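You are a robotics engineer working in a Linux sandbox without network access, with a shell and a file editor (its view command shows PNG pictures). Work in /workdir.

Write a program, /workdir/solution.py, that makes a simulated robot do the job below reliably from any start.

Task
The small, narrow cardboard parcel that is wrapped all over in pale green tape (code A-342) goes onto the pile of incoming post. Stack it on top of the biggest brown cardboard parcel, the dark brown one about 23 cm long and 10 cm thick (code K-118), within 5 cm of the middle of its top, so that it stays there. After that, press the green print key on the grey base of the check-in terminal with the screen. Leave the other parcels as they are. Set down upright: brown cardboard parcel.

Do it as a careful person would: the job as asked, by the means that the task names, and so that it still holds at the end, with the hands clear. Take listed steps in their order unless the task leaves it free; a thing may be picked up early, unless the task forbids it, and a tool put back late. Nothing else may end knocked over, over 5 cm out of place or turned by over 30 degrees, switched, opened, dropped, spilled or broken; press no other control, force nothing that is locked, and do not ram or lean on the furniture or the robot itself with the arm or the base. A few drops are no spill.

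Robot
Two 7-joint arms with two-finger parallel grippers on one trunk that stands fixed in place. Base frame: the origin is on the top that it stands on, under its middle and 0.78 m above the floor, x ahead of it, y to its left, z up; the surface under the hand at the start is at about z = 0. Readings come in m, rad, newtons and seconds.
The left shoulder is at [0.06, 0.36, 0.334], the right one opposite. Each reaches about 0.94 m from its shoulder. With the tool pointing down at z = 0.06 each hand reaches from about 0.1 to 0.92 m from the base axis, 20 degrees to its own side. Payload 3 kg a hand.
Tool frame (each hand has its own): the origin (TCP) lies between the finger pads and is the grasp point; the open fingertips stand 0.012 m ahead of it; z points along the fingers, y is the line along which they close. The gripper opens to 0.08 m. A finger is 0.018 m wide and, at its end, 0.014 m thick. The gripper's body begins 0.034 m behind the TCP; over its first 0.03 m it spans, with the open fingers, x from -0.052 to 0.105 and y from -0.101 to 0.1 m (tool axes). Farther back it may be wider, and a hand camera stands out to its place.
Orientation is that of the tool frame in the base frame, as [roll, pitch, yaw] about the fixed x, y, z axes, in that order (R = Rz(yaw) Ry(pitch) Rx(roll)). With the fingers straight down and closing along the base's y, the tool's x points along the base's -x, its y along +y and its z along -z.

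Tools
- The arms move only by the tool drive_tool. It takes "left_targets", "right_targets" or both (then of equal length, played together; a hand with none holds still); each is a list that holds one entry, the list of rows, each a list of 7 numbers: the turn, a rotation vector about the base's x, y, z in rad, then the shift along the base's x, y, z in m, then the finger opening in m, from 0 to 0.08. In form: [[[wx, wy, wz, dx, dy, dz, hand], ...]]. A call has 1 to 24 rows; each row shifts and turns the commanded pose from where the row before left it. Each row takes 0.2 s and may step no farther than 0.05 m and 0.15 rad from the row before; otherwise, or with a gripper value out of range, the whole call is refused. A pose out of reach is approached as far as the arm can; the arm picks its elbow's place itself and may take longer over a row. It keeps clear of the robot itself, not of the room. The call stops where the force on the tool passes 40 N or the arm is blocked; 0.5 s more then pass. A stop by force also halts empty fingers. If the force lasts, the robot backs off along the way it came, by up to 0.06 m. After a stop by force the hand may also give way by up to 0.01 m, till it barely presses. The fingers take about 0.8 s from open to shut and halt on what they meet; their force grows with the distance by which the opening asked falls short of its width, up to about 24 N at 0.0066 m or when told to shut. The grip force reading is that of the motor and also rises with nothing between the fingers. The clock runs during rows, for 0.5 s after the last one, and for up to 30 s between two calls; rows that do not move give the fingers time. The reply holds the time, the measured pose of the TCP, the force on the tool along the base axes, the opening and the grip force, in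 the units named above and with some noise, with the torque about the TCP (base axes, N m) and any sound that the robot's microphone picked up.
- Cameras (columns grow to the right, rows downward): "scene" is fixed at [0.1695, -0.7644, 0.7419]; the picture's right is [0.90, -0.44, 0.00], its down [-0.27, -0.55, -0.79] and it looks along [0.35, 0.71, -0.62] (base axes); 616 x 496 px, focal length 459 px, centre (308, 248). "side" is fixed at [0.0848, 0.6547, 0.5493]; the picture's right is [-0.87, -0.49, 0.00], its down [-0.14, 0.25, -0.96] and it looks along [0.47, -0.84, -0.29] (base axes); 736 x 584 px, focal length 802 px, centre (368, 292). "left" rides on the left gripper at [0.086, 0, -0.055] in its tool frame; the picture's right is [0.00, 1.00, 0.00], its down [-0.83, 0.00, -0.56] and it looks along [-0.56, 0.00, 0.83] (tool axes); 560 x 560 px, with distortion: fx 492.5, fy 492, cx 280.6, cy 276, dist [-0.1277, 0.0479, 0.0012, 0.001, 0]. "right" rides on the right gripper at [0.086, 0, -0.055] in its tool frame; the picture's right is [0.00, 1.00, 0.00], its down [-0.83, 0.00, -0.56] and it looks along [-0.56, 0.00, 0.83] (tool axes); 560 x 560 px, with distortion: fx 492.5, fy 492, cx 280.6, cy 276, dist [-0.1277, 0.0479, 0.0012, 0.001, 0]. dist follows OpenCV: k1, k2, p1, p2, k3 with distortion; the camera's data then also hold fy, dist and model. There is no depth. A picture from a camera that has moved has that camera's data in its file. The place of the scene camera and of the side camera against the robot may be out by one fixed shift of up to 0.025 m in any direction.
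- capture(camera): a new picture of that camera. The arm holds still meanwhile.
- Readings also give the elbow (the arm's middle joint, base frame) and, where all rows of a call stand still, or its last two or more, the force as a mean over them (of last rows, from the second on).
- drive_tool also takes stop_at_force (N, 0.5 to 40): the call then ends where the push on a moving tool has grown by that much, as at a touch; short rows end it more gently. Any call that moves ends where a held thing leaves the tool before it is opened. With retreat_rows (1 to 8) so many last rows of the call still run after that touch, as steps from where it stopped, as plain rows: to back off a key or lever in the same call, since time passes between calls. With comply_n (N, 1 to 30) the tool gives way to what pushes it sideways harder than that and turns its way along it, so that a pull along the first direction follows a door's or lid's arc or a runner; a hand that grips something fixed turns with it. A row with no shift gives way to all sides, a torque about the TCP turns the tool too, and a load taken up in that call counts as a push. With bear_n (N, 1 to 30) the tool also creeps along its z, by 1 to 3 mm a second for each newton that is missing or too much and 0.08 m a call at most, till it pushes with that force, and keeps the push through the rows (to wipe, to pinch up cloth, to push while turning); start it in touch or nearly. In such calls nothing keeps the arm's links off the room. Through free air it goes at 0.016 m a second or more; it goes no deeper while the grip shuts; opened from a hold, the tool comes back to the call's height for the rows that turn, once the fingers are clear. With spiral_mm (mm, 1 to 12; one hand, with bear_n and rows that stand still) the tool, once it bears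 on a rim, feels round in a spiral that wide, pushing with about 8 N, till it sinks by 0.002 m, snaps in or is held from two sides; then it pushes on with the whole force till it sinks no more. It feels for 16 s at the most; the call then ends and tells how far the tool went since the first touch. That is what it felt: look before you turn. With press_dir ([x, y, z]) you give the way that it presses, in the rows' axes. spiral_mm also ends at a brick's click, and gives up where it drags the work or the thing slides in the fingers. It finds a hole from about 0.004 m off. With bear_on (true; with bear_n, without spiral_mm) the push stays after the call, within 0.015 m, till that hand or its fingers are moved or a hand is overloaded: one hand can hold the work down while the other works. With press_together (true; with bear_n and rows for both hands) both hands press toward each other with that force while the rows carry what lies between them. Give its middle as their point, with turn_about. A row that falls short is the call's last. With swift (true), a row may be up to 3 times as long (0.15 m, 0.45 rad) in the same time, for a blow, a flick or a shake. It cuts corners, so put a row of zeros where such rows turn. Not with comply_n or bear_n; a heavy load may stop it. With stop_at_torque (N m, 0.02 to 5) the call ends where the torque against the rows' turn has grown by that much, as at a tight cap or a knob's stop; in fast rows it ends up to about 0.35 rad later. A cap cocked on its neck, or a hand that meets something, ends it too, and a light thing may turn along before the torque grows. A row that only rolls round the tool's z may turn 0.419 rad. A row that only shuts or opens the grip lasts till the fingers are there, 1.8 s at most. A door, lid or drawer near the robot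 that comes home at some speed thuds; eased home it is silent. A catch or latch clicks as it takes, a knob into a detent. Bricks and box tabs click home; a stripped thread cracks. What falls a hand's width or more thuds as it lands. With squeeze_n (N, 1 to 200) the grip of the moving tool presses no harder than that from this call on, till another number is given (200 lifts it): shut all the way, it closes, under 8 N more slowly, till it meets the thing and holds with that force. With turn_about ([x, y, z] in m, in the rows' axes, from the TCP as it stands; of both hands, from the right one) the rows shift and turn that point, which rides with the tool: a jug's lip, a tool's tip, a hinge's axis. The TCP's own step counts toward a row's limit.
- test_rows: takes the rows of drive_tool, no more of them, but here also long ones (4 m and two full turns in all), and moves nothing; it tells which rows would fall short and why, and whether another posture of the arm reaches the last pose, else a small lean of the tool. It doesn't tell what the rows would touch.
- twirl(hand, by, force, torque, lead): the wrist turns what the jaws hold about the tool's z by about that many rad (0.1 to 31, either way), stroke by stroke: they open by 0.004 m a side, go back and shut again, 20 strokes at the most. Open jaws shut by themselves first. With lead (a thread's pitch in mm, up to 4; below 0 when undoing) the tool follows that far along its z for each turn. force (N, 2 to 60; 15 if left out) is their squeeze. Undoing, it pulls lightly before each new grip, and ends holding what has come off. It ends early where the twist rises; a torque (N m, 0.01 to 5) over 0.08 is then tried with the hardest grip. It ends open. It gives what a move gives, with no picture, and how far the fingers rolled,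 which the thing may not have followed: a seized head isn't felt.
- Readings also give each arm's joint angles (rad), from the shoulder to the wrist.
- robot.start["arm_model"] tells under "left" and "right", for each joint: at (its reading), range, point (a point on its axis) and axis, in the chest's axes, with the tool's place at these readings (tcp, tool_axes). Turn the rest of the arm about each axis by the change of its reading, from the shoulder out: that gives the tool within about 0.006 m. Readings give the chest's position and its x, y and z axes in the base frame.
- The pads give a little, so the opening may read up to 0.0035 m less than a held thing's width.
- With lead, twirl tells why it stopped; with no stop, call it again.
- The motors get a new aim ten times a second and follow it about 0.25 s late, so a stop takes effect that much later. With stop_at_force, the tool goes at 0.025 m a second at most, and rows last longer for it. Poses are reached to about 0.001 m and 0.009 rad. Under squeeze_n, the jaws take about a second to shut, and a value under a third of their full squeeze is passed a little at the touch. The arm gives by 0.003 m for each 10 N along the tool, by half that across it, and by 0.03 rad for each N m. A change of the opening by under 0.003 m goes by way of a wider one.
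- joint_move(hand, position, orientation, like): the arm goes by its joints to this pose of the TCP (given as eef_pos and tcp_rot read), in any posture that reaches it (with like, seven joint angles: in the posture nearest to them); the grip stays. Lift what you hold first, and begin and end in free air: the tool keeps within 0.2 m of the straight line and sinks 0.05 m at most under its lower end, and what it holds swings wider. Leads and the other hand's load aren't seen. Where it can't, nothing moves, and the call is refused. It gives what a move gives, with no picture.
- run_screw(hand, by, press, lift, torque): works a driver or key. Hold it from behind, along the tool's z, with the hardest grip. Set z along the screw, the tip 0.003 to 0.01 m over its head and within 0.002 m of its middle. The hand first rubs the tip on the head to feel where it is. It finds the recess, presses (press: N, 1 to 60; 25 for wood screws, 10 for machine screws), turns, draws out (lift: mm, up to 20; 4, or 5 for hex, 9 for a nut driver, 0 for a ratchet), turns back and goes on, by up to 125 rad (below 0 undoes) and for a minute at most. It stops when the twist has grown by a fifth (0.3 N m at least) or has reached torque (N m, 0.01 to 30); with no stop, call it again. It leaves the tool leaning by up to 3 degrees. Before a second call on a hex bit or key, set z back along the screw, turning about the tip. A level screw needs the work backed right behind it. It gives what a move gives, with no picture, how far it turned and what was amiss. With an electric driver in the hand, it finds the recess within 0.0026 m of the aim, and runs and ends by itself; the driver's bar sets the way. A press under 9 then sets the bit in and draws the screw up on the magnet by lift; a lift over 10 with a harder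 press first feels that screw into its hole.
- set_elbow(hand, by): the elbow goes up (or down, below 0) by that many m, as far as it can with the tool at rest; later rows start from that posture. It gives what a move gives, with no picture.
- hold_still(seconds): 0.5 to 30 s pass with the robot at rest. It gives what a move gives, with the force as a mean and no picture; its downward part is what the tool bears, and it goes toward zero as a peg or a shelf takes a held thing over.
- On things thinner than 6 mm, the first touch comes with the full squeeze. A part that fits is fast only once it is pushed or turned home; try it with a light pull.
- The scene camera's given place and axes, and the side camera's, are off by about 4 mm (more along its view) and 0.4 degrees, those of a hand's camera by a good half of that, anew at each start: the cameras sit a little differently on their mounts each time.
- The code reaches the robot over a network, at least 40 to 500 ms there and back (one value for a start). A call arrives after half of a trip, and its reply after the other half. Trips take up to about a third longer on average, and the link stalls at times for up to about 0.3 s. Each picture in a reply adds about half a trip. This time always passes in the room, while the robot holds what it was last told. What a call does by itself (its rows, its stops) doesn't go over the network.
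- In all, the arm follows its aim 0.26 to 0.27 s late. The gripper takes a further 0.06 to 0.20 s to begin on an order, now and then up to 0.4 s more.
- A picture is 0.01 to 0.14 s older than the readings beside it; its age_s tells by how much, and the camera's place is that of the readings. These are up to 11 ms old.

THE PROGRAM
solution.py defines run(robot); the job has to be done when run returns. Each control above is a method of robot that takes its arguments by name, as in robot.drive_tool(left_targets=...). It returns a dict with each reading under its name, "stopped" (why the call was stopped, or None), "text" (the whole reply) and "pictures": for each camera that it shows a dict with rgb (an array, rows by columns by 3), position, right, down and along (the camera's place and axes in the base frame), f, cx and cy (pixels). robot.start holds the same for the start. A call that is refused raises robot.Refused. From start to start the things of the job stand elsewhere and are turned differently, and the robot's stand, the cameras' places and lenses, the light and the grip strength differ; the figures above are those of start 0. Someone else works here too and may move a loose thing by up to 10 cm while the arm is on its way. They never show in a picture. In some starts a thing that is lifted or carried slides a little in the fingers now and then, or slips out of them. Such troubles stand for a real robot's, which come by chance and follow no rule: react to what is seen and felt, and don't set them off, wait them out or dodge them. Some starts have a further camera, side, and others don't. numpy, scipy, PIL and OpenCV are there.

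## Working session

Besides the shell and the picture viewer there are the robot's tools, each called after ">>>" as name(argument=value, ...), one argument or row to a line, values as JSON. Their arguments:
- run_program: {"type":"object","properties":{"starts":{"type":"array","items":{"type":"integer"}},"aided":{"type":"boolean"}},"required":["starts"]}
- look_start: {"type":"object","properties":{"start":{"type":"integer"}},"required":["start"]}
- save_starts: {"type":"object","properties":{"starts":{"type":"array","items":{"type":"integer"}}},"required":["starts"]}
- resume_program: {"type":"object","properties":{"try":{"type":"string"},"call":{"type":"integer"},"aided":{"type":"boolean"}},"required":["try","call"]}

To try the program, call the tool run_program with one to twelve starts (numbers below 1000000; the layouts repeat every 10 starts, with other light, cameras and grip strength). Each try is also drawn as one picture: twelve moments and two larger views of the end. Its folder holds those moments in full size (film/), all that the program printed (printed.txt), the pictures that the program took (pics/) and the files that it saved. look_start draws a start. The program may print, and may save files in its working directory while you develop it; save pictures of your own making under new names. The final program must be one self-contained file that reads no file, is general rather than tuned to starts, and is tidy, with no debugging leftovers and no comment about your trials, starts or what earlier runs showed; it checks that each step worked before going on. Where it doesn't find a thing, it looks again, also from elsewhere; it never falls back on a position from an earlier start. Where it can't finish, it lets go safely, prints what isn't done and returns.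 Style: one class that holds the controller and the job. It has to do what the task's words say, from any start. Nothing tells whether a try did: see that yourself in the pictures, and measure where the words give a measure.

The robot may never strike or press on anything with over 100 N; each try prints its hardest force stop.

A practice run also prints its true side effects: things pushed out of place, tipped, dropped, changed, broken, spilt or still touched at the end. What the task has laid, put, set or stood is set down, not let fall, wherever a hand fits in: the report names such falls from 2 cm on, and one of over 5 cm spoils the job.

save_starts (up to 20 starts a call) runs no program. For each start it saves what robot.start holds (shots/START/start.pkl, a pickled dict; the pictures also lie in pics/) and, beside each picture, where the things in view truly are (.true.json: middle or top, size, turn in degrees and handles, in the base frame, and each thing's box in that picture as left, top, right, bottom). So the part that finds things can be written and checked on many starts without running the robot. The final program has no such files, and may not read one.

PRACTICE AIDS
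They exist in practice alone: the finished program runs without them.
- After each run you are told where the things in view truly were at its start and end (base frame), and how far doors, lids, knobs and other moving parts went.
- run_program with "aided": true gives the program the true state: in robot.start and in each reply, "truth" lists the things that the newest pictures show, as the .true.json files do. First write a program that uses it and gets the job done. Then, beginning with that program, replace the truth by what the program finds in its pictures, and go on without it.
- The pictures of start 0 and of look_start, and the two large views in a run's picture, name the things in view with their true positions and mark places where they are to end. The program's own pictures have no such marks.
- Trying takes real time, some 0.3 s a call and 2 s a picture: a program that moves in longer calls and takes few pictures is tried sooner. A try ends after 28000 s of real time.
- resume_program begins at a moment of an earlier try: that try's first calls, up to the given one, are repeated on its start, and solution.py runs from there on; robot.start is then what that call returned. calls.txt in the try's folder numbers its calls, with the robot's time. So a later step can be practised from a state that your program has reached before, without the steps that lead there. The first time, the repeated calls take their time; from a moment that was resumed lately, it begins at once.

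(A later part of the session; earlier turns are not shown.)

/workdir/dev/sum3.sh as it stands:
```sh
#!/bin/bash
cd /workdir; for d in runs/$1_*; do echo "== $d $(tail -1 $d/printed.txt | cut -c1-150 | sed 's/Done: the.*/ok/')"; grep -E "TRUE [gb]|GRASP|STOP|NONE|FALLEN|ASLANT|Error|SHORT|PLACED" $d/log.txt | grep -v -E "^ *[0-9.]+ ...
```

View /workdir/runs/048_start4111/film.png

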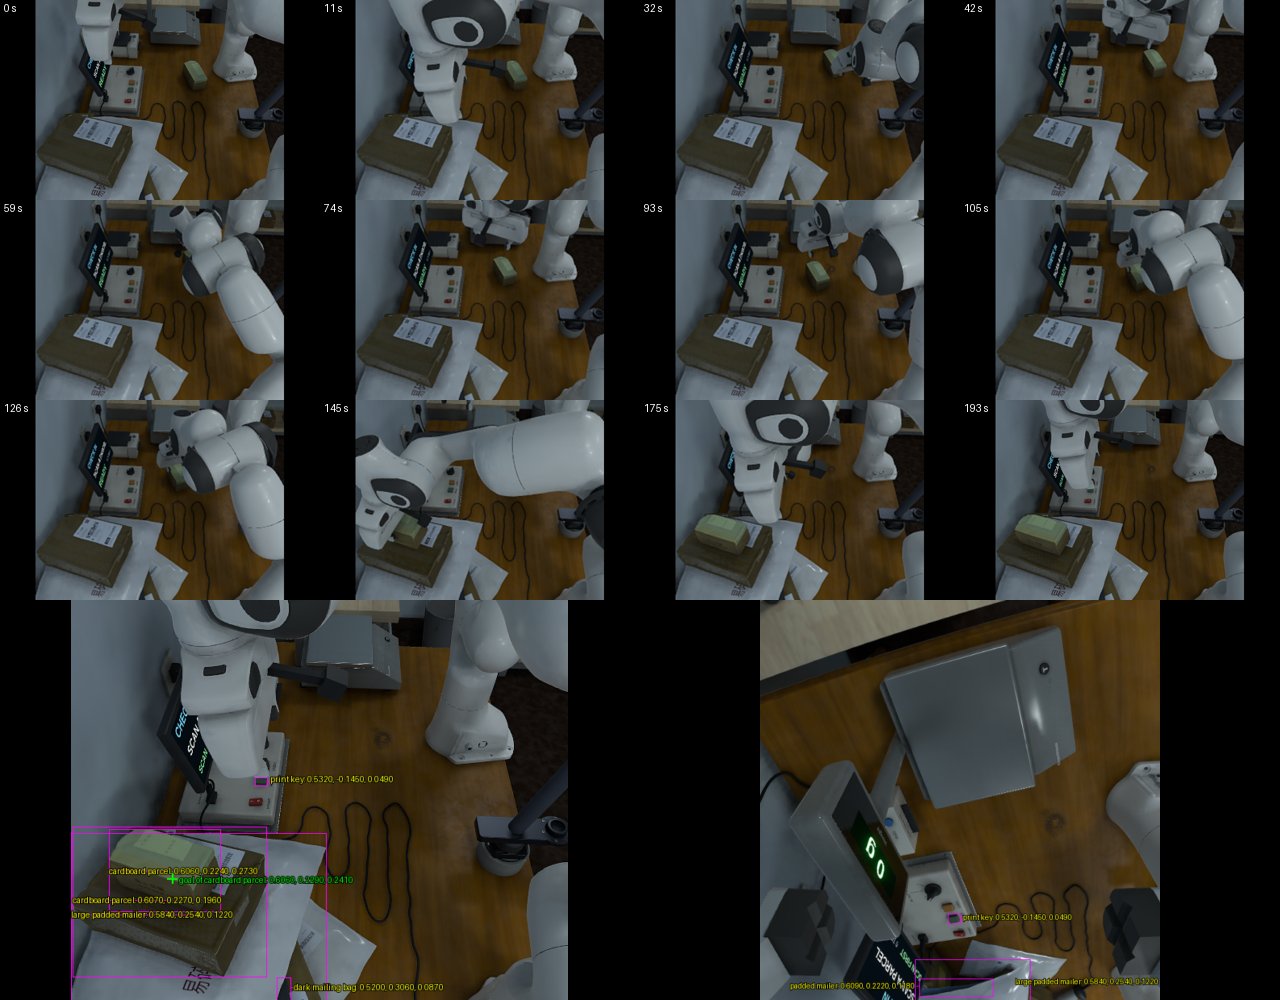

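View /workdir/runs/048_start3707/film.png

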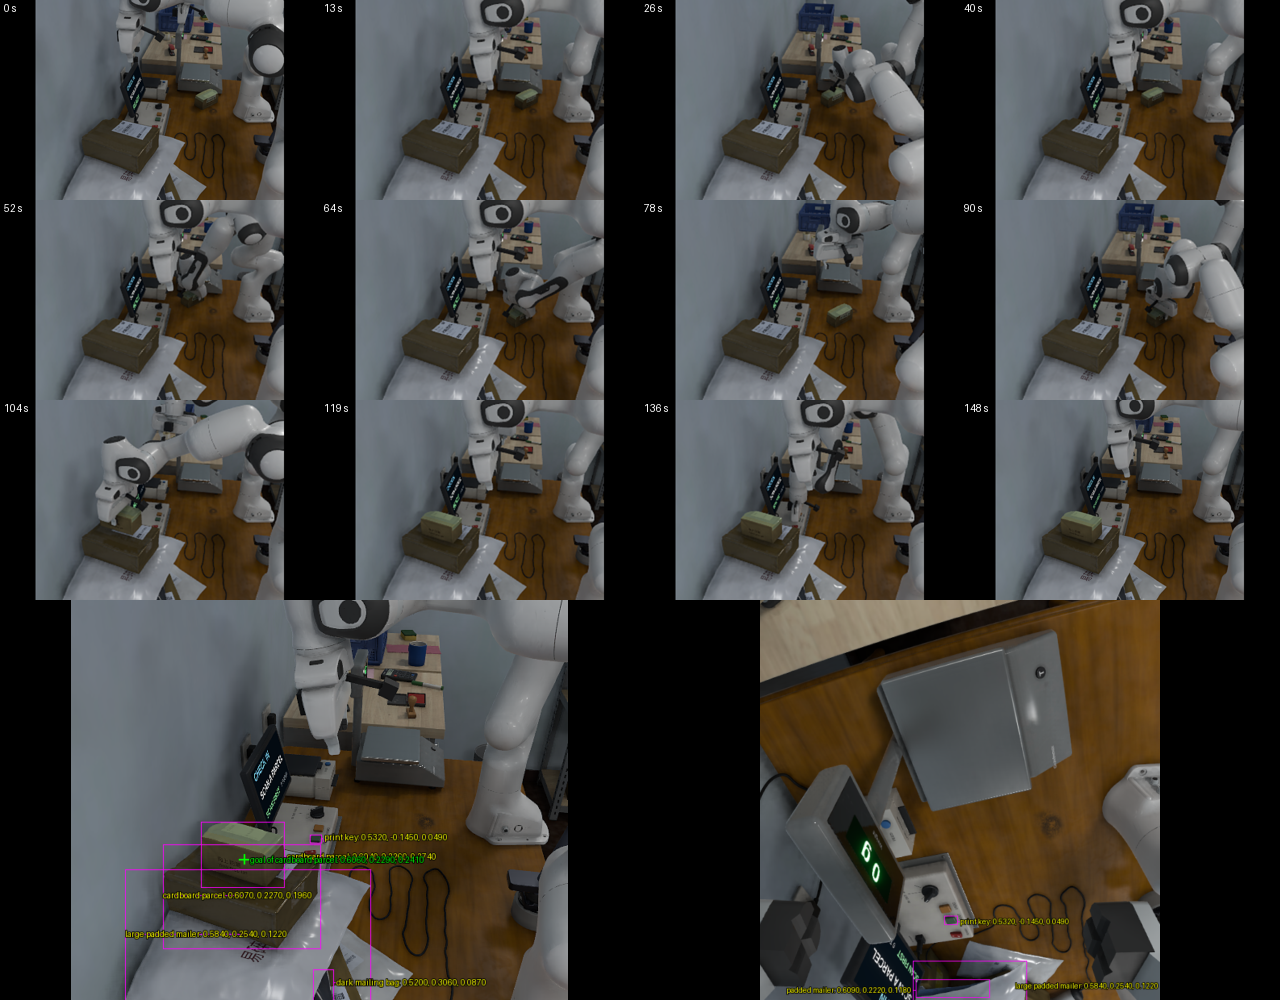

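```bash
cd /workdir && for d in runs/048_*; do echo "$d captures $(grep -c capture $d/calls.txt) drives $(grep -c drive_tool $d/calls.txt) tests $(grep -c test_rows $d/calls.txt) pics: $(ls $d/pics | grep png | sed -E 's/.*_(.)[a-z]*.png/\1/' | tr -d '\n')"; done; ls runs/048_start4111/pics | head -20; ls runs/048_start4111/film
```

```text
runs/048_start3000 captures 20 drives 52 tests 12 pics: lrsslllrrrrllrlllrrrrlll
runs/048_start3101 captures 23 drives 59 tests 14 pics: lrsslllrllllllllrlllrrrrlll
runs/048_start3202 captures 20 drives 41 tests 2 pics: lrsslllrlllllrlllrrrrlll
runs/048_start3303 captures 17 drives 38 tests 1 pics: lrsslllrllrlllrrrrlll
runs/048_start3404 captures 20 drives 41 tests 2 pics: lrsslllrlllllrlllrrrrlll
runs/048_start3505 captures 17 drives 38 tests 1 pics: lrsslllrllrlllrrrrlll
runs/048_start3606 captures 17 drives 37 tests 1 pics: lrsslllrllrlllrrrrlll
runs/048_start3707 captures 23 drives 57 tests 11 pics: lrsslllrlllrrrllrlllrrrrlll
runs/048_start3808 captures 20 drives 48 tests 2 pics: lrsslllrlllllrlllrrrrlll
runs/048_start3909 captures 20 drives 49 tests 2 pics: lrsslllrlllllrlllrrrrlll
runs/048_start4010 captures 20 drives 51 tests 12 pics: lrsslllrrrrllrlllrrrrlll
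runs/048_start4111 captures 30 drives 71 tests 75 pics: lrsslllrlllllllllllllllrlllrrrrlll
000_left.json
000_left.png
000_right.json
000_right.png
000_scene.json
000_scene.png
000_side.json
000_side.png
003_left.json
003_left.png
006_left.json
006_left.png
008_left.json
008_left.png
012_right.json
012_right.png
033_left.json
033_left.png
035_left.json
035_left.png
00_0s.png
01_11s.png
02_32s.png
03_42s.png
04_59s.png
05_74s.png
06_93s.png
07_105s.png
08_126s.png
09_145s.png
10_175s.png
11_193s.png
```

>>> run_program(
  starts=[5000,5111,5227,5338,5440,5551,5662,5773,5884,5995,6106,6219],
)

```text
start 5000: the program ran to its end; ended at 110 s after 75 calls; force stops 0; side effects: none; picture: runs/049_start5000/film.png
truly, at the start (base frame, m): cardboard parcel middle [0.32, -0.404, 0.036], turned -75.0 degrees; cardboard parcel middle [0.607, 0.177, 0.196], turned -105.0 degrees; print key middle [0.532, -0.195, 0.049], slid to -0.0 (shut 0.0, open 0.003); large padded mailer middle [0.584, 0.204, 0.122], turned -95.0 degrees; padded mailer middle [0.609, 0.172, 0.118], turned -95.0 degrees; parcel terminal plug middle [0.77, -0.43, 0.16], turned -90.0 degrees; dark mailing bag middle [0.52, 0.256, 0.087], turned -74.0 degrees; cardboard parcel middle [0.702, 0.065, 0.056], turned -86.0 degrees; printer lid middle [0.639, -0.52, 0.085], turned to -0.0 degrees (shut 0.0, open 105.0); feed key middle [0.555, -0.55, 0.08], slid to -0.0 (shut 0.0, open 0.003); mode dial middle [0.548, -0.312, 0.054], turned to -40.0 degrees (shut -40.0, open 40.0); cardboard parcel middle [0.589, 0.256, 0.035], turned -76.0 degrees; scanner plug middle [0.635, -0.135, 0.069], turned -90.0 degrees; label printer middle [0.61, -0.52, 0.039], turned -90.0 degrees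; undo key middle [0.532, -0.242, 0.049], slid to -0.0 (shut 0.0, open 0.003)
truly, at the end (base frame, m): cardboard parcel middle [0.606, 0.175, 0.273], turned -105.0 degrees; cardboard parcel middle [0.607, 0.177, 0.196], turned -105.0 degrees; print key middle [0.532, -0.195, 0.049], slid to -0.0 (shut 0.0, open 0.003); large padded mailer middle [0.584, 0.204, 0.122], turned -95.0 degrees; padded mailer middle [0.609, 0.172, 0.118], turned -95.0 degrees; dark mailing bag middle [0.52, 0.256, 0.087], turned -74.0 degrees
truly, parts that move: print key slides from 0 (shut) to 3 (open) mm: -0 at the start, -0 to 3 on the way, -0 at the end; printer lid turns from 0 (shut) to 105 (open) degrees: -0 at the start, -0 to -0 on the way, -0 at the end; feed key slides from 0 (shut) to 3 (open) mm: -0 at the start, -0 to -0 on the way, -0 at the end; mode dial turns from -40 (shut) to 40 (open) degrees: -40 at the start, -40 to -40 on the way, -40 at the end; undo key slides from 0 (shut) to 3 (open) mm: -0 at the start, -0 to -0 on the way, -0 at the end; terminal power switch turns from -12 (shut) to 12 (open) degrees: 12 at the start, 12 to 12 on the way, 12 at the end; parcel scale tare button slides from 0 (shut) to 2 (open) mm: -0 at the start, -0 to -0 on the way, -0 at the end
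Done: the green parcel stands on the brown one and the print key was pressed.

start 5111: the program ran to its end; ended at 159 s after 123 calls; force stops 0; side effects: none; picture: runs/049_start5111/film.png
truly, at the start (base frame, m): cardboard parcel middle [0.234, -0.271, 0.036], turned -159.0 degrees; cardboard parcel middle [0.607, 0.227, 0.196], turned -105.0 degrees; print key middle [0.532, -0.145, 0.049], slid to -0.0 (shut 0.0, open 0.003); large padded mailer middle [0.584, 0.254, 0.122], turned -95.0 degrees; padded mailer middle [0.609, 0.222, 0.118], turned -95.0 degrees; dark mailing bag middle [0.52, 0.306, 0.087], turned -74.0 degrees; mode dial middle [0.548, -0.262, 0.054], turned to -40.0 degrees (shut -40.0, open 40.0); undo key middle [0.532, -0.192, 0.049], slid to -0.0 (shut 0.0, open 0.003); cardboard parcel middle [0.702, 0.115, 0.056], turned -86.0 degrees; cardboard parcel middle [0.589, 0.306, 0.035], turned -76.0 degrees; parcel terminal plug middle [0.77, -0.38, 0.16], turned -90.0 degrees
truly, at the end (base frame, m): cardboard parcel middle [0.602, 0.223, 0.273], turned -105.0 degrees; cardboard parcel middle [0.607, 0.227, 0.196], turned -105.0 degrees; print key middle [0.532, -0.145, 0.049], slid to -0.0 (shut 0.0, open 0.003); large padded mailer middle [0.584, 0.254, 0.122], turned -95.0 degrees; padded mailer middle [0.609, 0.222, 0.118], turned -95.0 degrees; dark mailing bag middle [0.52, 0.306, 0.087], turned -74.0 degrees
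truly, parts that move: print key slides from 0 (shut) to 3 (open) mm: -0 at the start, -0 to 3 on the way, -0 at the end; mode dial turns from -40 (shut) to 40 (open) degrees: -40 at the start, -40 to -40 on the way, -40 at the end; undo key slides from 0 (shut) to 3 (open) mm: -0 at the start, -0 to -0 on the way, -0 at the end; terminal power switch turns from -12 (shut) to 12 (open) degrees: 12 at the start, 12 to 12 on the way, 12 at the end; feed key slides from 0 (shut) to 3 (open) mm: -0 at the start, -0 to -0 on the way, -0 at the end; printer lid turns from 0 (shut) to 105 (open) degrees: -0 at the start, -0 to -0 on the way, -0 at the end
Done: the green parcel stands on the brown one and the print key was pressed.

start 5227: the program ran to its end; ended at 87 s after 47 calls; force stops 0; side effects: none; picture: runs/049_start5227/film.png
truly, at the start (base frame, m): cardboard parcel middle [0.285, -0.417, 0.036], turned 138.0 degrees; cardboard parcel middle [0.607, 0.227, 0.196], turned -105.0 degrees; print key middle [0.532, -0.145, 0.049], slid to -0.0 (shut 0.0, open 0.003)
truly, at the end (base frame, m): cardboard parcel middle [0.327, -0.246, 0.036], turned 138.0 degrees; cardboard parcel middle [0.607, 0.227, 0.196], turned -105.0 degrees; print key middle [0.532, -0.145, 0.049], slid to -0.0 (shut 0.0, open 0.003); large padded mailer middle [0.584, 0.254, 0.122], turned -95.0 degrees; padded mailer middle [0.609, 0.222, 0.118], turned -95.0 degrees; dark mailing bag middle [0.52, 0.306, 0.087], turned -74.0 degrees
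truly, parts that move: print key slides from 0 (shut) to 3 (open) mm: -0 at the start, -0 to -0 on the way, -0 at the end; mode dial turns from -40 (shut) to 40 (open) degrees: -40 at the start, -40 to -40 on the way, -40 at the end; undo key slides from 0 (shut) to 3 (open) mm: -0 at the start, -0 to -0 on the way, -0 at the end; terminal power switch turns from -12 (shut) to 12 (open) degrees: 12 at the start, 12 to 12 on the way, 12 at the end; feed key slides from 0 (shut) to 3 (open) mm: -0 at the start, -0 to -0 on the way, -0 at the end; printer lid turns from 0 (shut) to 105 (open) degrees: -0 at the start, -0 to -0 on the way, -0 at the end; parcel scale tare button slides from 0 (shut) to 2 (open) mm: -0 at the start, -0 to -0 on the way, -0 at the end
Not done: stacking the green parcel and pressing the print key (the green parcel can't be set down on the desk).

start 5338: the program ran to its end; ended at 140 s after 88 calls; force stops 0; side effects: none; picture: runs/049_start5338/film.png
truly, at the start (base frame, m): cardboard parcel middle [0.216, -0.212, 0.036], turned -166.0 degrees; cardboard parcel middle [0.607, 0.277, 0.196], turned -105.0 degrees; print key middle [0.532, -0.095, 0.049], slid to -0.0 (shut 0.0, open 0.003); large padded mailer middle [0.584, 0.304, 0.122], turned -95.0 degrees; padded mailer middle [0.609, 0.272, 0.118], turned -95.0 degrees; parcel terminal plug middle [0.77, -0.33, 0.16], turned -90.0 degrees; printer lid middle [0.639, -0.42, 0.085], turned to -0.0 degrees (shut 0.0, open 105.0); cardboard parcel middle [0.702, 0.165, 0.056], turned -86.0 degrees; feed key middle [0.555, -0.45, 0.08], slid to -0.0 (shut 0.0, open 0.003); dark mailing bag middle [0.52, 0.356, 0.087], turned -74.0 degrees; mode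 dial middle [0.548, -0.212, 0.054], turned to -40.0 degrees (shut -40.0, open 40.0); label printer plug middle [0.77, -0.57, 0.16], turned -90.0 degrees; scanner plug middle [0.635, -0.035, 0.069], turned -90.0 degrees
truly, at the end (base frame, m): cardboard parcel middle [0.604, 0.272, 0.273], turned -105.0 degrees; cardboard parcel middle [0.607, 0.277, 0.196], turned -105.0 degrees; print key middle [0.532, -0.095, 0.049], slid to -0.0 (shut 0.0, open 0.003); large padded mailer middle [0.584, 0.304, 0.122], turned -95.0 degrees; padded mailer middle [0.609, 0.272, 0.118], turned -95.0 degrees; rubber stamp middle [0.31, -0.86, 0.129], turned -80.0 degrees; dark mailing bag middle [0.52, 0.356, 0.087], turned -74.0 degrees
truly, parts that move: print key slides from 0 (shut) to 3 (open) mm: -0 at the start, -0 to 3 on the way, -0 at the end; printer lid turns from 0 (shut) to 105 (open) degrees: -0 at the start, -0 to -0 on the way, -0 at the end; feed key slides from 0 (shut) to 3 (open) mm: -0 at the start, -0 to -0 on the way, -0 at the end; mode dial turns from -40 (shut) to 40 (open) degrees: -40 at the start, -40 to -40 on the way, -40 at the end; terminal power switch turns from -12 (shut) to 12 (open) degrees: 12 at the start, 12 to 12 on the way, 12 at the end; undo key slides from 0 (shut) to 3 (open) mm: -0 at the start, -0 to -0 on the way, -0 at the end; parcel scale tare button slides from 0 (shut) to 2 (open) mm: -0 at the start, -0 to -0 on the way, -0 at the end
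Done: the green parcel stands on the brown one and the print key was pressed.

start 5440: the program ran to its end; ended at 129 s after 83 calls; force stops 0; side effects: none; picture: runs/049_start5440/film.png
truly, at the start (base frame, m): cardboard parcel middle [0.32, -0.404, 0.036], turned -75.0 degrees; cardboard parcel middle [0.607, 0.177, 0.196], turned -105.0 degrees; print key middle [0.532, -0.195, 0.049], slid to -0.0 (shut 0.0, open 0.003); large padded mailer middle [0.584, 0.204, 0.122], turned -95.0 degrees; parcel terminal plug middle [0.77, -0.43, 0.16], turned -90.0 degrees; padded mailer middle [0.609, 0.172, 0.118], turned -95.0 degrees
truly, at the end (base frame, m): cardboard parcel middle [0.604, 0.173, 0.273], turned -105.0 degrees; cardboard parcel middle [0.607, 0.177, 0.196], turned -105.0 degrees; print key middle [0.532, -0.195, 0.049], slid to -0.0 (shut 0.0, open 0.003); large padded mailer middle [0.584, 0.204, 0.122], turned -95.0 degrees; padded mailer middle [0.609, 0.172, 0.118], turned -95.0 degrees; dark mailing bag middle [0.52, 0.256, 0.087], turned -74.0 degrees
truly, parts that move: print key slides from 0 (shut) to 3 (open) mm: -0 at the start, -0 to 3 on the way, -0 at the end; mode dial turns from -40 (shut) to 40 (open) degrees: -40 at the start, -40 to -40 on the way, -40 at the end; undo key slides from 0 (shut) to 3 (open) mm: -0 at the start, -0 to -0 on the way, -0 at the end; feed key slides from 0 (shut) to 3 (open) mm: -0 at the start, -0 to -0 on the way, -0 at the end; printer lid turns from 0 (shut) to 105 (open) degrees: -0 at the start, -0 to -0 on the way, -0 at the end; terminal power switch turns from -12 (shut) to 12 (open) degrees: 12 at the start, 12 to 12 on the way, 12 at the end
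Done: the green parcel stands on the brown one and the print key was pressed.

start 5551: the program ran to its end; ended at 121 s after 83 calls; force stops 0; side effects: none; picture: runs/049_start5551/film.png
truly, at the start (base frame, m): cardboard parcel middle [0.234, -0.271, 0.036], turned -159.0 degrees; cardboard parcel middle [0.607, 0.227, 0.196], turned -105.0 degrees; print key middle [0.532, -0.145, 0.049], slid to -0.0 (shut 0.0, open 0.003); mode dial middle [0.548, -0.262, 0.054], turned to -40.0 degrees (shut -40.0, open 40.0); parcel terminal plug middle [0.77, -0.38, 0.16], turned -90.0 degrees; feed key middle [0.555, -0.5, 0.08], slid to -0.0 (shut 0.0, open 0.003); printer lid middle [0.639, -0.47, 0.085], turned to -0.0 degrees (shut 0.0, open 105.0); undo key middle [0.532, -0.192, 0.049], slid to -0.0 (shut 0.0, open 0.003); large padded mailer middle [0.584, 0.254, 0.122], turned -95.0 degrees; padded mailer middle [0.609, 0.222, 0.118], turned -95.0 degrees; label printer middle [0.61, -0.47, 0.039], turned -90.0 degrees
truly, at the end (base frame, m): cardboard parcel middle [0.603, 0.226, 0.274], turned -106.0 degrees; cardboard parcel middle [0.607, 0.227, 0.196], turned -105.0 degrees; print key middle [0.532, -0.145, 0.049], slid to -0.0 (shut 0.0, open 0.003); large padded mailer middle [0.584, 0.254, 0.122], turned -95.0 degrees; padded mailer middle [0.609, 0.222, 0.118], turned -95.0 degrees; dark mailing bag middle [0.52, 0.306, 0.087], turned -74.0 degrees
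truly, parts that move: print key slides from 0 (shut) to 3 (open) mm: -0 at the start, -0 to 3 on the way, -0 at the end; mode dial turns from -40 (shut) to 40 (open) degrees: -40 at the start, -40 to -40 on the way, -40 at the end; feed key slides from 0 (shut) to 3 (open) mm: -0 at the start, -0 to -0 on the way, -0 at the end; printer lid turns from 0 (shut) to 105 (open) degrees: -0 at the start, -0 to -0 on the way, -0 at the end; undo key slides from 0 (shut) to 3 (open) mm: -0 at the start, -0 to -0 on the way, -0 at the end; terminal power switch turns from -12 (shut) to 12 (open) degrees: 12 at the start, 12 to 12 on the way, 12 at the end
Done: the green parcel stands on the brown one and the print key was pressed.

start 5662: the program ran to its end; ended at 102 s after 57 calls; force stops 0; side effects: none; picture: runs/049_start5662/film.png
truly, at the start (base frame, m): cardboard parcel middle [0.26, -0.291, 0.036], turned 102.0 degrees; cardboard parcel middle [0.607, 0.227, 0.196], turned -105.0 degrees; print key middle [0.532, -0.145, 0.049], slid to -0.0 (shut 0.0, open 0.003); large padded mailer middle [0.584, 0.254, 0.122], turned -95.0 degrees; padded mailer middle [0.609, 0.222, 0.118], turned -95.0 degrees; cardboard parcel middle [0.702, 0.115, 0.056], turned -86.0 degrees; mode dial middle [0.548, -0.262, 0.054], turned to -40.0 degrees (shut -40.0, open 40.0); undo key middle [0.532, -0.192, 0.049], slid to -0.0 (shut 0.0, open 0.003); feed key middle [0.555, -0.5, 0.08], slid to -0.0 (shut 0.0, open 0.003); parcel terminal plug middle [0.77, -0.38, 0.16], turned -90.0 degrees; printer lid middle [0.639, -0.47, 0.085], turned to -0.0 degrees (shut 0.0, open 105.0); terminal power switch middle [0.536, -0.08, 0.048], turned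 to 12.0 degrees (shut -12.0, open 12.0); scanner plug middle [0.635, -0.085, 0.069], turned -90.0 degrees
truly, at the end (base frame, m): cardboard parcel middle [0.605, 0.223, 0.273], turned -105.0 degrees; cardboard parcel middle [0.607, 0.227, 0.196], turned -106.0 degrees; print key middle [0.532, -0.145, 0.049], slid to -0.0 (shut 0.0, open 0.003); large padded mailer middle [0.584, 0.254, 0.122], turned -95.0 degrees; padded mailer middle [0.609, 0.222, 0.118], turned -95.0 degrees; dark mailing bag middle [0.52, 0.306, 0.087], turned -74.0 degrees; rubber stamp middle [0.31, -0.91, 0.129], turned -80.0 degrees
truly, parts that move: print key slides from 0 (shut) to 3 (open) mm: -0 at the start, -0 to 3 on the way, -0 at the end; mode dial turns from -40 (shut) to 40 (open) degrees: -40 at the start, -40 to -40 on the way, -40 at the end; undo key slides from 0 (shut) to 3 (open) mm: -0 at the start, -0 to -0 on the way, -0 at the end; feed key slides from 0 (shut) to 3 (open) mm: -0 at the start, -0 to -0 on the way, -0 at the end; printer lid turns from 0 (shut) to 105 (open) degrees: -0 at the start, -0 to -0 on the way, -0 at the end; terminal power switch turns from -12 (shut) to 12 (open) degrees: 12 at the start, 12 to 12 on the way, 12 at the end; parcel scale tare button slides from 0 (shut) to 2 (open) mm: -0 at the start, -0 to -0 on the way, -0 at the end
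Done: the green parcel stands on the brown one and the print key was pressed.

start 5773: the program ran to its end; ended at 109 s after 56 calls; force stops 0; side effects: none; picture: runs/049_start5773/film.png
truly, at the start (base frame, m): cardboard parcel middle [0.327, -0.303, 0.036], turned -102.0 degrees; cardboard parcel middle [0.607, 0.227, 0.196], turned -105.0 degrees; print key middle [0.532, -0.145, 0.049], slid to -0.0 (shut 0.0, open 0.003); large padded mailer middle [0.584, 0.254, 0.122], turned -95.0 degrees; padded mailer middle [0.609, 0.222, 0.118], turned -95.0 degrees; dark mailing bag middle [0.52, 0.306, 0.087], turned -74.0 degrees
truly, at the end (base frame, m): cardboard parcel middle [0.604, 0.225, 0.273], turned -106.0 degrees; cardboard parcel middle [0.607, 0.227, 0.196], turned -105.0 degrees; print key middle [0.532, -0.145, 0.049], slid to -0.0 (shut 0.0, open 0.003); large padded mailer middle [0.584, 0.254, 0.122], turned -95.0 degrees; padded mailer middle [0.609, 0.222, 0.118], turned -95.0 degrees; dark mailing bag middle [0.52, 0.306, 0.087], turned -74.0 degrees
truly, parts that move: print key slides from 0 (shut) to 3 (open) mm: -0 at the start, -0 to 3 on the way, -0 at the end; mode dial turns from -40 (shut) to 40 (open) degrees: -40 at the start, -40 to -40 on the way, -40 at the end; undo key slides from 0 (shut) to 3 (open) mm: -0 at the start, -0 to -0 on the way, -0 at the end; terminal power switch turns from -12 (shut) to 12 (open) degrees: 12 at the start, 12 to 12 on the way, 12 at the end; feed key slides from 0 (shut) to 3 (open) mm: -0 at the start, -0 to -0 on the way, -0 at the end; printer lid turns from 0 (shut) to 105 (open) degrees: -0 at the start, -0 to -0 on the way, -0 at the end
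Done: the green parcel stands on the brown one and the print key was pressed.

start 5884: the program ran to its end; ended at 99 s after 55 calls; force stops 0; side effects: none; picture: runs/049_start5884/film.png
truly, at the start (base frame, m): cardboard parcel middle [0.34, -0.271, 0.036], turned -141.0 degrees; cardboard parcel middle [0.607, 0.227, 0.196], turned -105.0 degrees; print key middle [0.532, -0.145, 0.049], slid to -0.0 (shut 0.0, open 0.003); large padded mailer middle [0.584, 0.254, 0.122], turned -95.0 degrees; padded mailer middle [0.609, 0.222, 0.118], turned -95.0 degrees; mode dial middle [0.548, -0.262, 0.054], turned to -40.0 degrees (shut -40.0, open 40.0); undo key middle [0.532, -0.192, 0.049], slid to -0.0 (shut 0.0, open 0.003); parcel terminal plug middle [0.77, -0.38, 0.16], turned -90.0 degrees; scanner plug middle [0.635, -0.085, 0.069], turned -90.0 degrees; dark mailing bag middle [0.52, 0.306, 0.087], turned -74.0 degrees; terminal power switch middle [0.536, -0.08, 0.048], turned to 12.0 degrees (shut -12.0, open 12.0); printer lid middle [0.639, -0.47, 0.085], turned to -0.0 degrees (shut 0.0, open 105.0)
truly, at the end (base frame, m): cardboard parcel middle [0.606, 0.224, 0.273], turned -105.0 degrees; cardboard parcel middle [0.607, 0.227, 0.196], turned -105.0 degrees; print key middle [0.532, -0.145, 0.049], slid to -0.0 (shut 0.0, open 0.003); large padded mailer middle [0.584, 0.254, 0.122], turned -95.0 degrees; padded mailer middle [0.609, 0.222, 0.118], turned -95.0 degrees; dark mailing bag middle [0.52, 0.306, 0.087], turned -74.0 degrees; rubber stamp middle [0.31, -0.91, 0.129], turned -80.0 degrees
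truly, parts that move: print key slides from 0 (shut) to 3 (open) mm: -0 at the start, -0 to 3 on the way, -0 at the end; mode dial turns from -40 (shut) to 40 (open) degrees: -40 at the start, -40 to -40 on the way, -40 at the end; undo key slides from 0 (shut) to 3 (open) mm: -0 at the start, -0 to -0 on the way, -0 at the end; terminal power switch turns from -12 (shut) to 12 (open) degrees: 12 at the start, 12 to 12 on the way, 12 at the end; printer lid turns from 0 (shut) to 105 (open) degrees: -0 at the start, -0 to -0 on the way, -0 at the end; feed key slides from 0 (shut) to 3 (open) mm: -0 at the start, -0 to -0 on the way, -0 at the end
Done: the green parcel stands on the brown one and the print key was pressed.

start 5995: the program ran to its end; ended at 98 s after 56 calls; force stops 0; side effects: none; picture: runs/049_start5995/film.png
truly, at the start (base frame, m): cardboard parcel middle [0.313, -0.379, 0.036], turned -157.0 degrees; cardboard parcel middle [0.607, 0.227, 0.196], turned -105.0 degrees; print key middle [0.532, -0.145, 0.049], slid to -0.0 (shut 0.0, open 0.003); large padded mailer middle [0.584, 0.254, 0.122], turned -95.0 degrees; padded mailer middle [0.609, 0.222, 0.118], turned -95.0 degrees; parcel terminal plug middle [0.77, -0.38, 0.16], turned -90.0 degrees
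truly, at the end (base frame, m): cardboard parcel middle [0.607, 0.224, 0.273], turned -106.0 degrees; cardboard parcel middle [0.607, 0.227, 0.196], turned -105.0 degrees; print key middle [0.532, -0.145, 0.049], slid to -0.0 (shut 0.0, open 0.003); large padded mailer middle [0.584, 0.254, 0.122], turned -95.0 degrees; padded mailer middle [0.609, 0.222, 0.118], turned -95.0 degrees; dark mailing bag middle [0.52, 0.306, 0.087], turned -74.0 degrees
truly, parts that move: print key slides from 0 (shut) to 3 (open) mm: -0 at the start, -0 to 3 on the way, -0 at the end; mode dial turns from -40 (shut) to 40 (open) degrees: -40 at the start, -40 to -40 on the way, -40 at the end; undo key slides from 0 (shut) to 3 (open) mm: -0 at the start, -0 to -0 on the way, -0 at the end; terminal power switch turns from -12 (shut) to 12 (open) degrees: 12 at the start, 12 to 12 on the way, 12 at the end; feed key slides from 0 (shut) to 3 (open) mm: -0 at the start, -0 to -0 on the way, -0 at the end; printer lid turns from 0 (shut) to 105 (open) degrees: -0 at the start, -0 to -0 on the way, -0 at the end; parcel scale tare button slides from 0 (shut) to 2 (open) mm: -0 at the start, -0 to -0 on the way, -0 at the end
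Done: the green parcel stands on the brown one and the print key was pressed.

start 6106: the program ran to its end; ended at 102 s after 55 calls; force stops 0; side effects: none; picture: runs/049_start6106/film.png
truly, at the start (base frame, m): cardboard parcel middle [0.324, -0.219, 0.036], turned 9.0 degrees; cardboard parcel middle [0.607, 0.227, 0.196], turned -105.0 degrees; print key middle [0.532, -0.145, 0.049], slid to -0.0 (shut 0.0, open 0.003); parcel terminal plug middle [0.77, -0.38, 0.16], turned -90.0 degrees; mode dial middle [0.548, -0.262, 0.054], turned to -40.0 degrees (shut -40.0, open 40.0); undo key middle [0.532, -0.192, 0.049], slid to -0.0 (shut 0.0, open 0.003); large padded mailer middle [0.584, 0.254, 0.122], turned -95.0 degrees; printer lid middle [0.639, -0.47, 0.085], turned to -0.0 degrees (shut 0.0, open 105.0); feed key middle [0.555, -0.5, 0.08], slid to -0.0 (shut 0.0, open 0.003); padded mailer middle [0.609, 0.222, 0.118], turned -95.0 degrees; scanner plug middle [0.635, -0.085, 0.069], turned -90.0 degrees; terminal power switch middle [0.536, -0.08, 0.048], turned to 12.0 degrees (shut -12.0, open 12.0); label printer middle [0.61, -0.47, 0.039], turned -90.0 degrees; parcel terminal cord middle [0.733, -0.366, 0.04]; dark mailing bag middle [0.52, 0.306, 0.087], turned -74.0 degrees
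truly, at the end (base frame, m): cardboard parcel middle [0.604, 0.223, 0.273], turned 75.0 degrees; cardboard parcel middle [0.607, 0.227, 0.196], turned -105.0 degrees; print key middle [0.532, -0.145, 0.049], slid to -0.0 (shut 0.0, open 0.003); large padded mailer middle [0.584, 0.254, 0.122], turned -95.0 degrees; padded mailer middle [0.609, 0.222, 0.118], turned -95.0 degrees; dark mailing bag middle [0.52, 0.306, 0.087], turned -74.0 degrees
truly, parts that move: print key slides from 0 (shut) to 3 (open) mm: -0 at the start, -0 to 3 on the way, -0 at the end; mode dial turns from -40 (shut) to 40 (open) degrees: -40 at the start, -40 to -40 on the way, -40 at the end; undo key slides from 0 (shut) to 3 (open) mm: -0 at the start, -0 to -0 on the way, -0 at the end; printer lid turns from 0 (shut) to 105 (open) degrees: -0 at the start, -0 to -0 on the way, -0 at the end; feed key slides from 0 (shut) to 3 (open) mm: -0 at the start, -0 to -0 on the way, -0 at the end; terminal power switch turns from -12 (shut) to 12 (open) degrees: 12 at the start, 12 to 12 on the way, 12 at the end
Done: the green parcel stands on the brown one and the print key was pressed.

start 6219: the program ran to its end; ended at 88 s after 55 calls; force stops 0; side effects: none; picture: runs/049_start6219/film.png
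truly, at the start (base frame, m): cardboard parcel middle [0.296, -0.291, 0.036], turned -124.0 degrees; cardboard parcel middle [0.607, 0.227, 0.196], turned -105.0 degrees; print key middle [0.532, -0.145, 0.049], slid to -0.0 (shut 0.0, open 0.003); large padded mailer middle [0.584, 0.254, 0.122], turned -95.0 degrees; padded mailer middle [0.609, 0.222, 0.118], turned -95.0 degrees; dark mailing bag middle [0.52, 0.306, 0.087], turned -74.0 degrees; parcel terminal plug middle [0.77, -0.38, 0.16], turned -90.0 degrees; cardboard parcel middle [0.702, 0.115, 0.056], turned -86.0 degrees; printer lid middle [0.639, -0.47, 0.085], turned to -0.0 degrees (shut 0.0, open 105.0); feed key middle [0.555, -0.5, 0.08], slid to -0.0 (shut 0.0, open 0.003); mode dial middle [0.548, -0.262, 0.054], turned to -40.0 degrees (shut -40.0, open 40.0)
truly, at the end (base frame, m): cardboard parcel middle [0.604, 0.221, 0.273], turned -105.0 degrees; cardboard parcel middle [0.607, 0.227, 0.196], turned -106.0 degrees; print key middle [0.532, -0.145, 0.049], slid to -0.0 (shut 0.0, open 0.003); large padded mailer middle [0.584, 0.254, 0.122], turned -95.0 degrees; padded mailer middle [0.609, 0.222, 0.118], turned -95.0 degrees; dark mailing bag middle [0.52, 0.306, 0.087], turned -74.0 degrees
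truly, parts that move: print key slides from 0 (shut) to 3 (open) mm: -0 at the start, -0 to 3 on the way, -0 at the end; printer lid turns from 0 (shut) to 105 (open) degrees: -0 at the start, -0 to -0 on the way, -0 at the end; feed key slides from 0 (shut) to 3 (open) mm: -0 at the start, -0 to -0 on the way, -0 at the end; mode dial turns from -40 (shut) to 40 (open) degrees: -40 at the start, -40 to -40 on the way, -40 at the end; undo key slides from 0 (shut) to 3 (open) mm: -0 at the start, -0 to -0 on the way, -0 at the end; terminal power switch turns from -12 (shut) to 12 (open) degrees: 12 at the start, 12 to 12 on the way, 12 at the end
Done: the green parcel stands on the brown one and the print key was pressed.
```

View /workdir/runs/049_start5227/film.png

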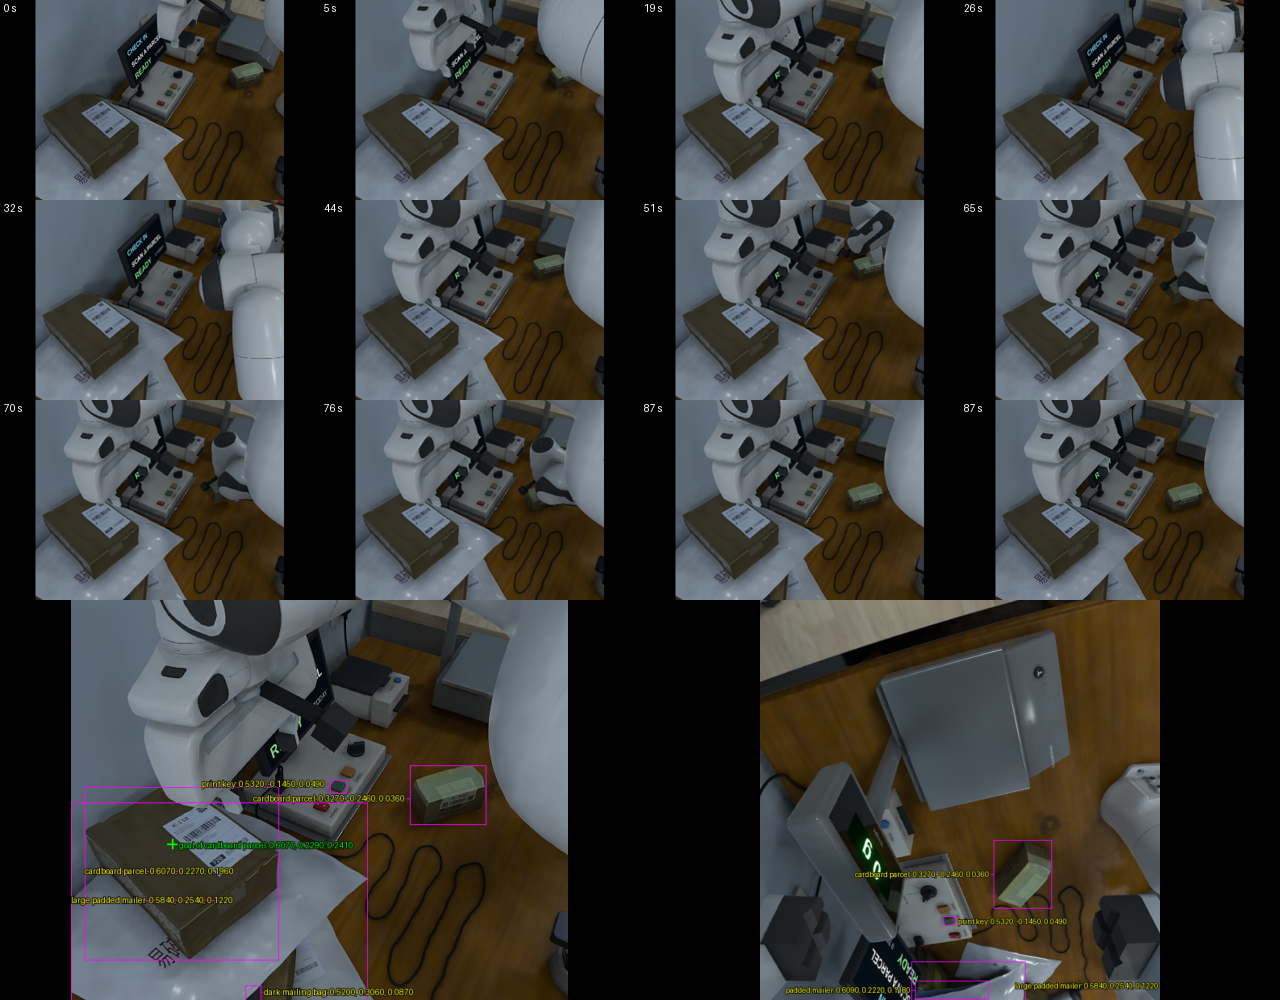

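```bash
cd /workdir && cat runs/049_start5227/calls.txt | tr '\n' ';' | sed 's/drive_tool/d/g; s/capture/CAP/g; s/test_rows/t/g'; echo; ls runs/049_start5227/pics | grep png | tr '\n' ' '
```

```text
1 3.3 s d;2 5.1 s d;3 5.4 s CAP;4 7.1 s d;5 7.3 s CAP;6 9.1 s d;7 9.3 s CAP;8 11.1 s d;9 14.7 s d;10 14.9 s CAP;11 19.1 s d;12 19.5 s t;13 19.7 s t;14 22.8 s d;15 25.8 s d;16 26.0 s CAP;17 28.8 s d;18 29.1 s CAP;19 31.4 s d;20 31.7 s CAP;21 32.8 s t;22 33.0 s t;23 33.3 s t;24 33.6 s t;25 33.9 s t;26 36.9 s d;27 39.9 s d;28 40.1 s t;29 44.3 s d;30 48.5 s d;31 48.8 s CAP;32 51.2 s d;33 51.4 s CAP;34 53.6 s d;35 58.2 s d;36 60.0 s d;37 62.0 s d;38 64.9 s d;39 69.1 s d;40 70.3 s d;41 73.5 s d;42 74.7 s d;43 76.0 s d;44 77.0 s d;45 81.5 s d;46 85.9 s d;47 86.9 s d;
000_left.png 000_right.png 000_scene.png 000_side.png 004_left.png 006_left.png 008_left.png 012_right.png 020_left.png 022_left.png 025_left.png 038_right.png 041_right.png 
```

```bash
cd /workdir && cat > solution.py <<'E'
def run(robot):
    s=robot.start
    print('STOPPED:',s['stopped'])
    print('\n'.join(l for l in s['text'].split('\n') if not l.startswith('left') and 'chest' not in l)[:1200])
E
```

```text
(no output)
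```

>>> resume_program(
  try="049_start5227",
  call=39,
)

```text
start 5227: the program ran to its end; ended at 68 s after 0 calls; force stops 0; side effects: box green tape is still touched; picture: runs/050_start5227/film.png
truly, at the start (base frame, m): cardboard parcel middle [0.285, -0.417, 0.036], turned 138.0 degrees; cardboard parcel middle [0.607, 0.227, 0.196], turned -105.0 degrees; print key middle [0.532, -0.145, 0.049], slid to -0.0 (shut 0.0, open 0.003)
truly, at the end (base frame, m): cardboard parcel middle [0.326, -0.246, 0.054], turned 137.0 degrees; cardboard parcel middle [0.607, 0.227, 0.196], turned -105.0 degrees; print key middle [0.532, -0.145, 0.049], slid to -0.0 (shut 0.0, open 0.003); undo key middle [0.532, -0.192, 0.049], slid to -0.0 (shut 0.0, open 0.003); mode dial middle [0.548, -0.262, 0.054], turned to -40.0 degrees (shut -40.0, open 40.0); terminal power switch middle [0.536, -0.08, 0.048], turned to 12.0 degrees (shut -12.0, open 12.0); scanner cord middle [0.33, 0.025, 0.01]; feed key middle [0.555, -0.5, 0.08], slid to -0.0 (shut 0.0, open 0.003); label printer middle [0.61, -0.47, 0.039], turned -90.0 degrees; scanner plug middle [0.635, -0.085, 0.069], turned -90.0 degrees; printer lid middle [0.639, -0.47, 0.085], turned to -0.0 degrees (shut 0.0, open 105.0); parcel scale middle [0.345, -0.64, 0.19], turned -90.0 degrees; large padded mailer middle [0.584, 0.254, 0.122], turned -95.0 degrees; padded mailer middle [0.609, 0.222, 0.118], turned -95.0 degrees; parcel terminal cord middle [0.733, -0.366, 0.04]; dark mailing bag middle [0.52, 0.306, 0.087], turned -74.0 degrees
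truly, parts that move: print key slides from 0 (shut) to 3 (open) mm: -0 at the start, -0 to -0 on the way, -0 at the end; mode dial turns from -40 (shut) to 40 (open) degrees: -40 at the start, -40 to -40 on the way, -40 at the end; undo key slides from 0 (shut) to 3 (open) mm: -0 at the start, -0 to -0 on the way, -0 at the end; terminal power switch turns from -12 (shut) to 12 (open) degrees: 12 at the start, 12 to 12 on the way, 12 at the end; feed key slides from 0 (shut) to 3 (open) mm: -0 at the start, -0 to -0 on the way, -0 at the end; printer lid turns from 0 (shut) to 105 (open) degrees: -0 at the start, -0 to -0 on the way, -0 at the end
STOPPED: None
time_s: 67.5
right_eef_pos: [0.3235, -0.248, 0.0716]
right_tcp_rot: [3.0, 0.309, 0.805]
right_wrist_force: [-0.2, -0.7, -2.0]
right_ft_torque: [0.02, 0.02, -0.03]
right_gripper_width: 0.0693
right_finger_force: 44.5
right_joint angles: [-0.827, -1.131, 1.794, 2.794, 1.234, 1.075, 2.054]
right_elbow: [-0.0764, -0.0862, 0.453]
right hand out of reach, approached as far as the arm can: row 17 (row 17: the arm would meet the robot's body; short by 0.004 m and 0.0 rad)
right joints allow a turn about the tool's z of: [0.0, 0.0]
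```

```bash
cd /workdir && cp dev/job_v7.py solution.py; grep -h -o "STOP .*" runs/0[34]*/log.txt | sed -E 's/row [0-9]+/row N/; s/\((left|right) hand\)//' | cut -c1-100 | sort | uniq -c | sort -rn | head -12; echo; grep -h -A3 -E "set_down" runs/04[13]*/log.txt | grep "set_down" | grep STOP | sed -E 's/ T \([^)]*\)//; s/ q \([^)]*\)//; s/stopped in //' | awk '{print $3,$4,$7,$9,$(NF>20?20:NF),$21,$22,$23,$24,$25,$26,$27,$28}' | sort | uniq -c | sort -rn | head -30
```

```text
    298 STOP stopped in row N : the force on the tool changed by as much as was asked; the commanded pose no
     32 STOP stopped in row N : the held thing left the tool; the commanded pose is now the measured one
     30 STOP stopped in row N : the force on the tool passed its limit at 40 N (the readings are from after 
      2 STOP moved 6 z 0.071 
      2 STOP moved 3 z 0.071 
      1 STOP moved 24 z 0.071 
      1 STOP moved 16 z 0.071 
      1 STOP moved 12 z 0.071 
      1 STOP moved 1 z 0.071 

      1 r 20 0.085) 0.0000 -3) STOP row 2 (right hand): the force on
      1 r 20 0.059) 0.0670 2) STOP row 19 (right hand): the force on
      1 r 20 0.057) 0.0667 6) STOP row 10 (right hand): the force on
      1 r 20 0.053) 0.0668 2) STOP row 10 (right hand): the force on
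      1 r 20 0.051) 0.0667 -2) STOP row 11 (right hand): the force on
      1 l 20 0.287) 0.0671 1) STOP row 15 (left hand): the force on
      1 l 20 0.287) 0.0669 -2) STOP row 14 (left hand): the force on
      1 l 20 0.286) 0.0671 0) STOP row 16 (left hand): the force on
      1 l 20 0.286) 0.0670 2) STOP row 15 (left hand): the force on
      1 l 20 0.286) 0.0670 -1) STOP row 14 (left hand): the force on
      1 l 20 0.286) 0.0669 4) STOP row 14 (left hand): the force on
      1 l 20 0.285) 0.0670 4) STOP row 15 (left hand): the force on
      1 l 20 0.285) 0.0670 3) STOP row 14 (left hand): the force on
      1 l 20 0.285) 0.0670 1) STOP row 13 (left hand): the force on
      1 l 20 0.285) 0.0669 7) STOP row 14 (left hand): the force on
      1 l 20 0.285) 0.0669 4) STOP row 14 (left hand): the force on
      1 l 20 0.285) 0.0668 4) STOP row 14 (left hand): the force on
      1 l 20 0.285) 0.0668 -1) STOP row 13 (left hand): the force on
      1 l 20 0.285) 0.0666 -1) STOP row 15 (left hand): the force on
      1 l 20 0.284) 0.0672 4) STOP row 14 (left hand): the force on
      1 l 20 0.284) 0.0671 -2) STOP row 15 (left hand): the force on
      1 l 20 0.284) 0.0669 2) STOP row 14 (left hand): the force on
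      1 l 20 0.284) 0.0668 6) STOP row 15 (left hand): the force on
      1 l 20 0.284) 0.0668 -2) STOP row 15 (left hand): the force on
      1 l 20 0.284) 0.0668 -1) STOP row 15 (left hand): the force on
      1 l 20 0.284) 0.0667 -1) STOP row 14 (left hand): the force on
      1 l 20 0.283) 0.0668 9) STOP row 13 (left hand): the force on
      1 l 20 0.283) 0.0668 4) STOP row 15 (left hand): the force on
      1 l 20 0.282) 0.0668 2) STOP row 15 (left hand): the force on
      1 l 20 0.089) 0.0001 2) STOP row 8 (left hand): the held thing
```

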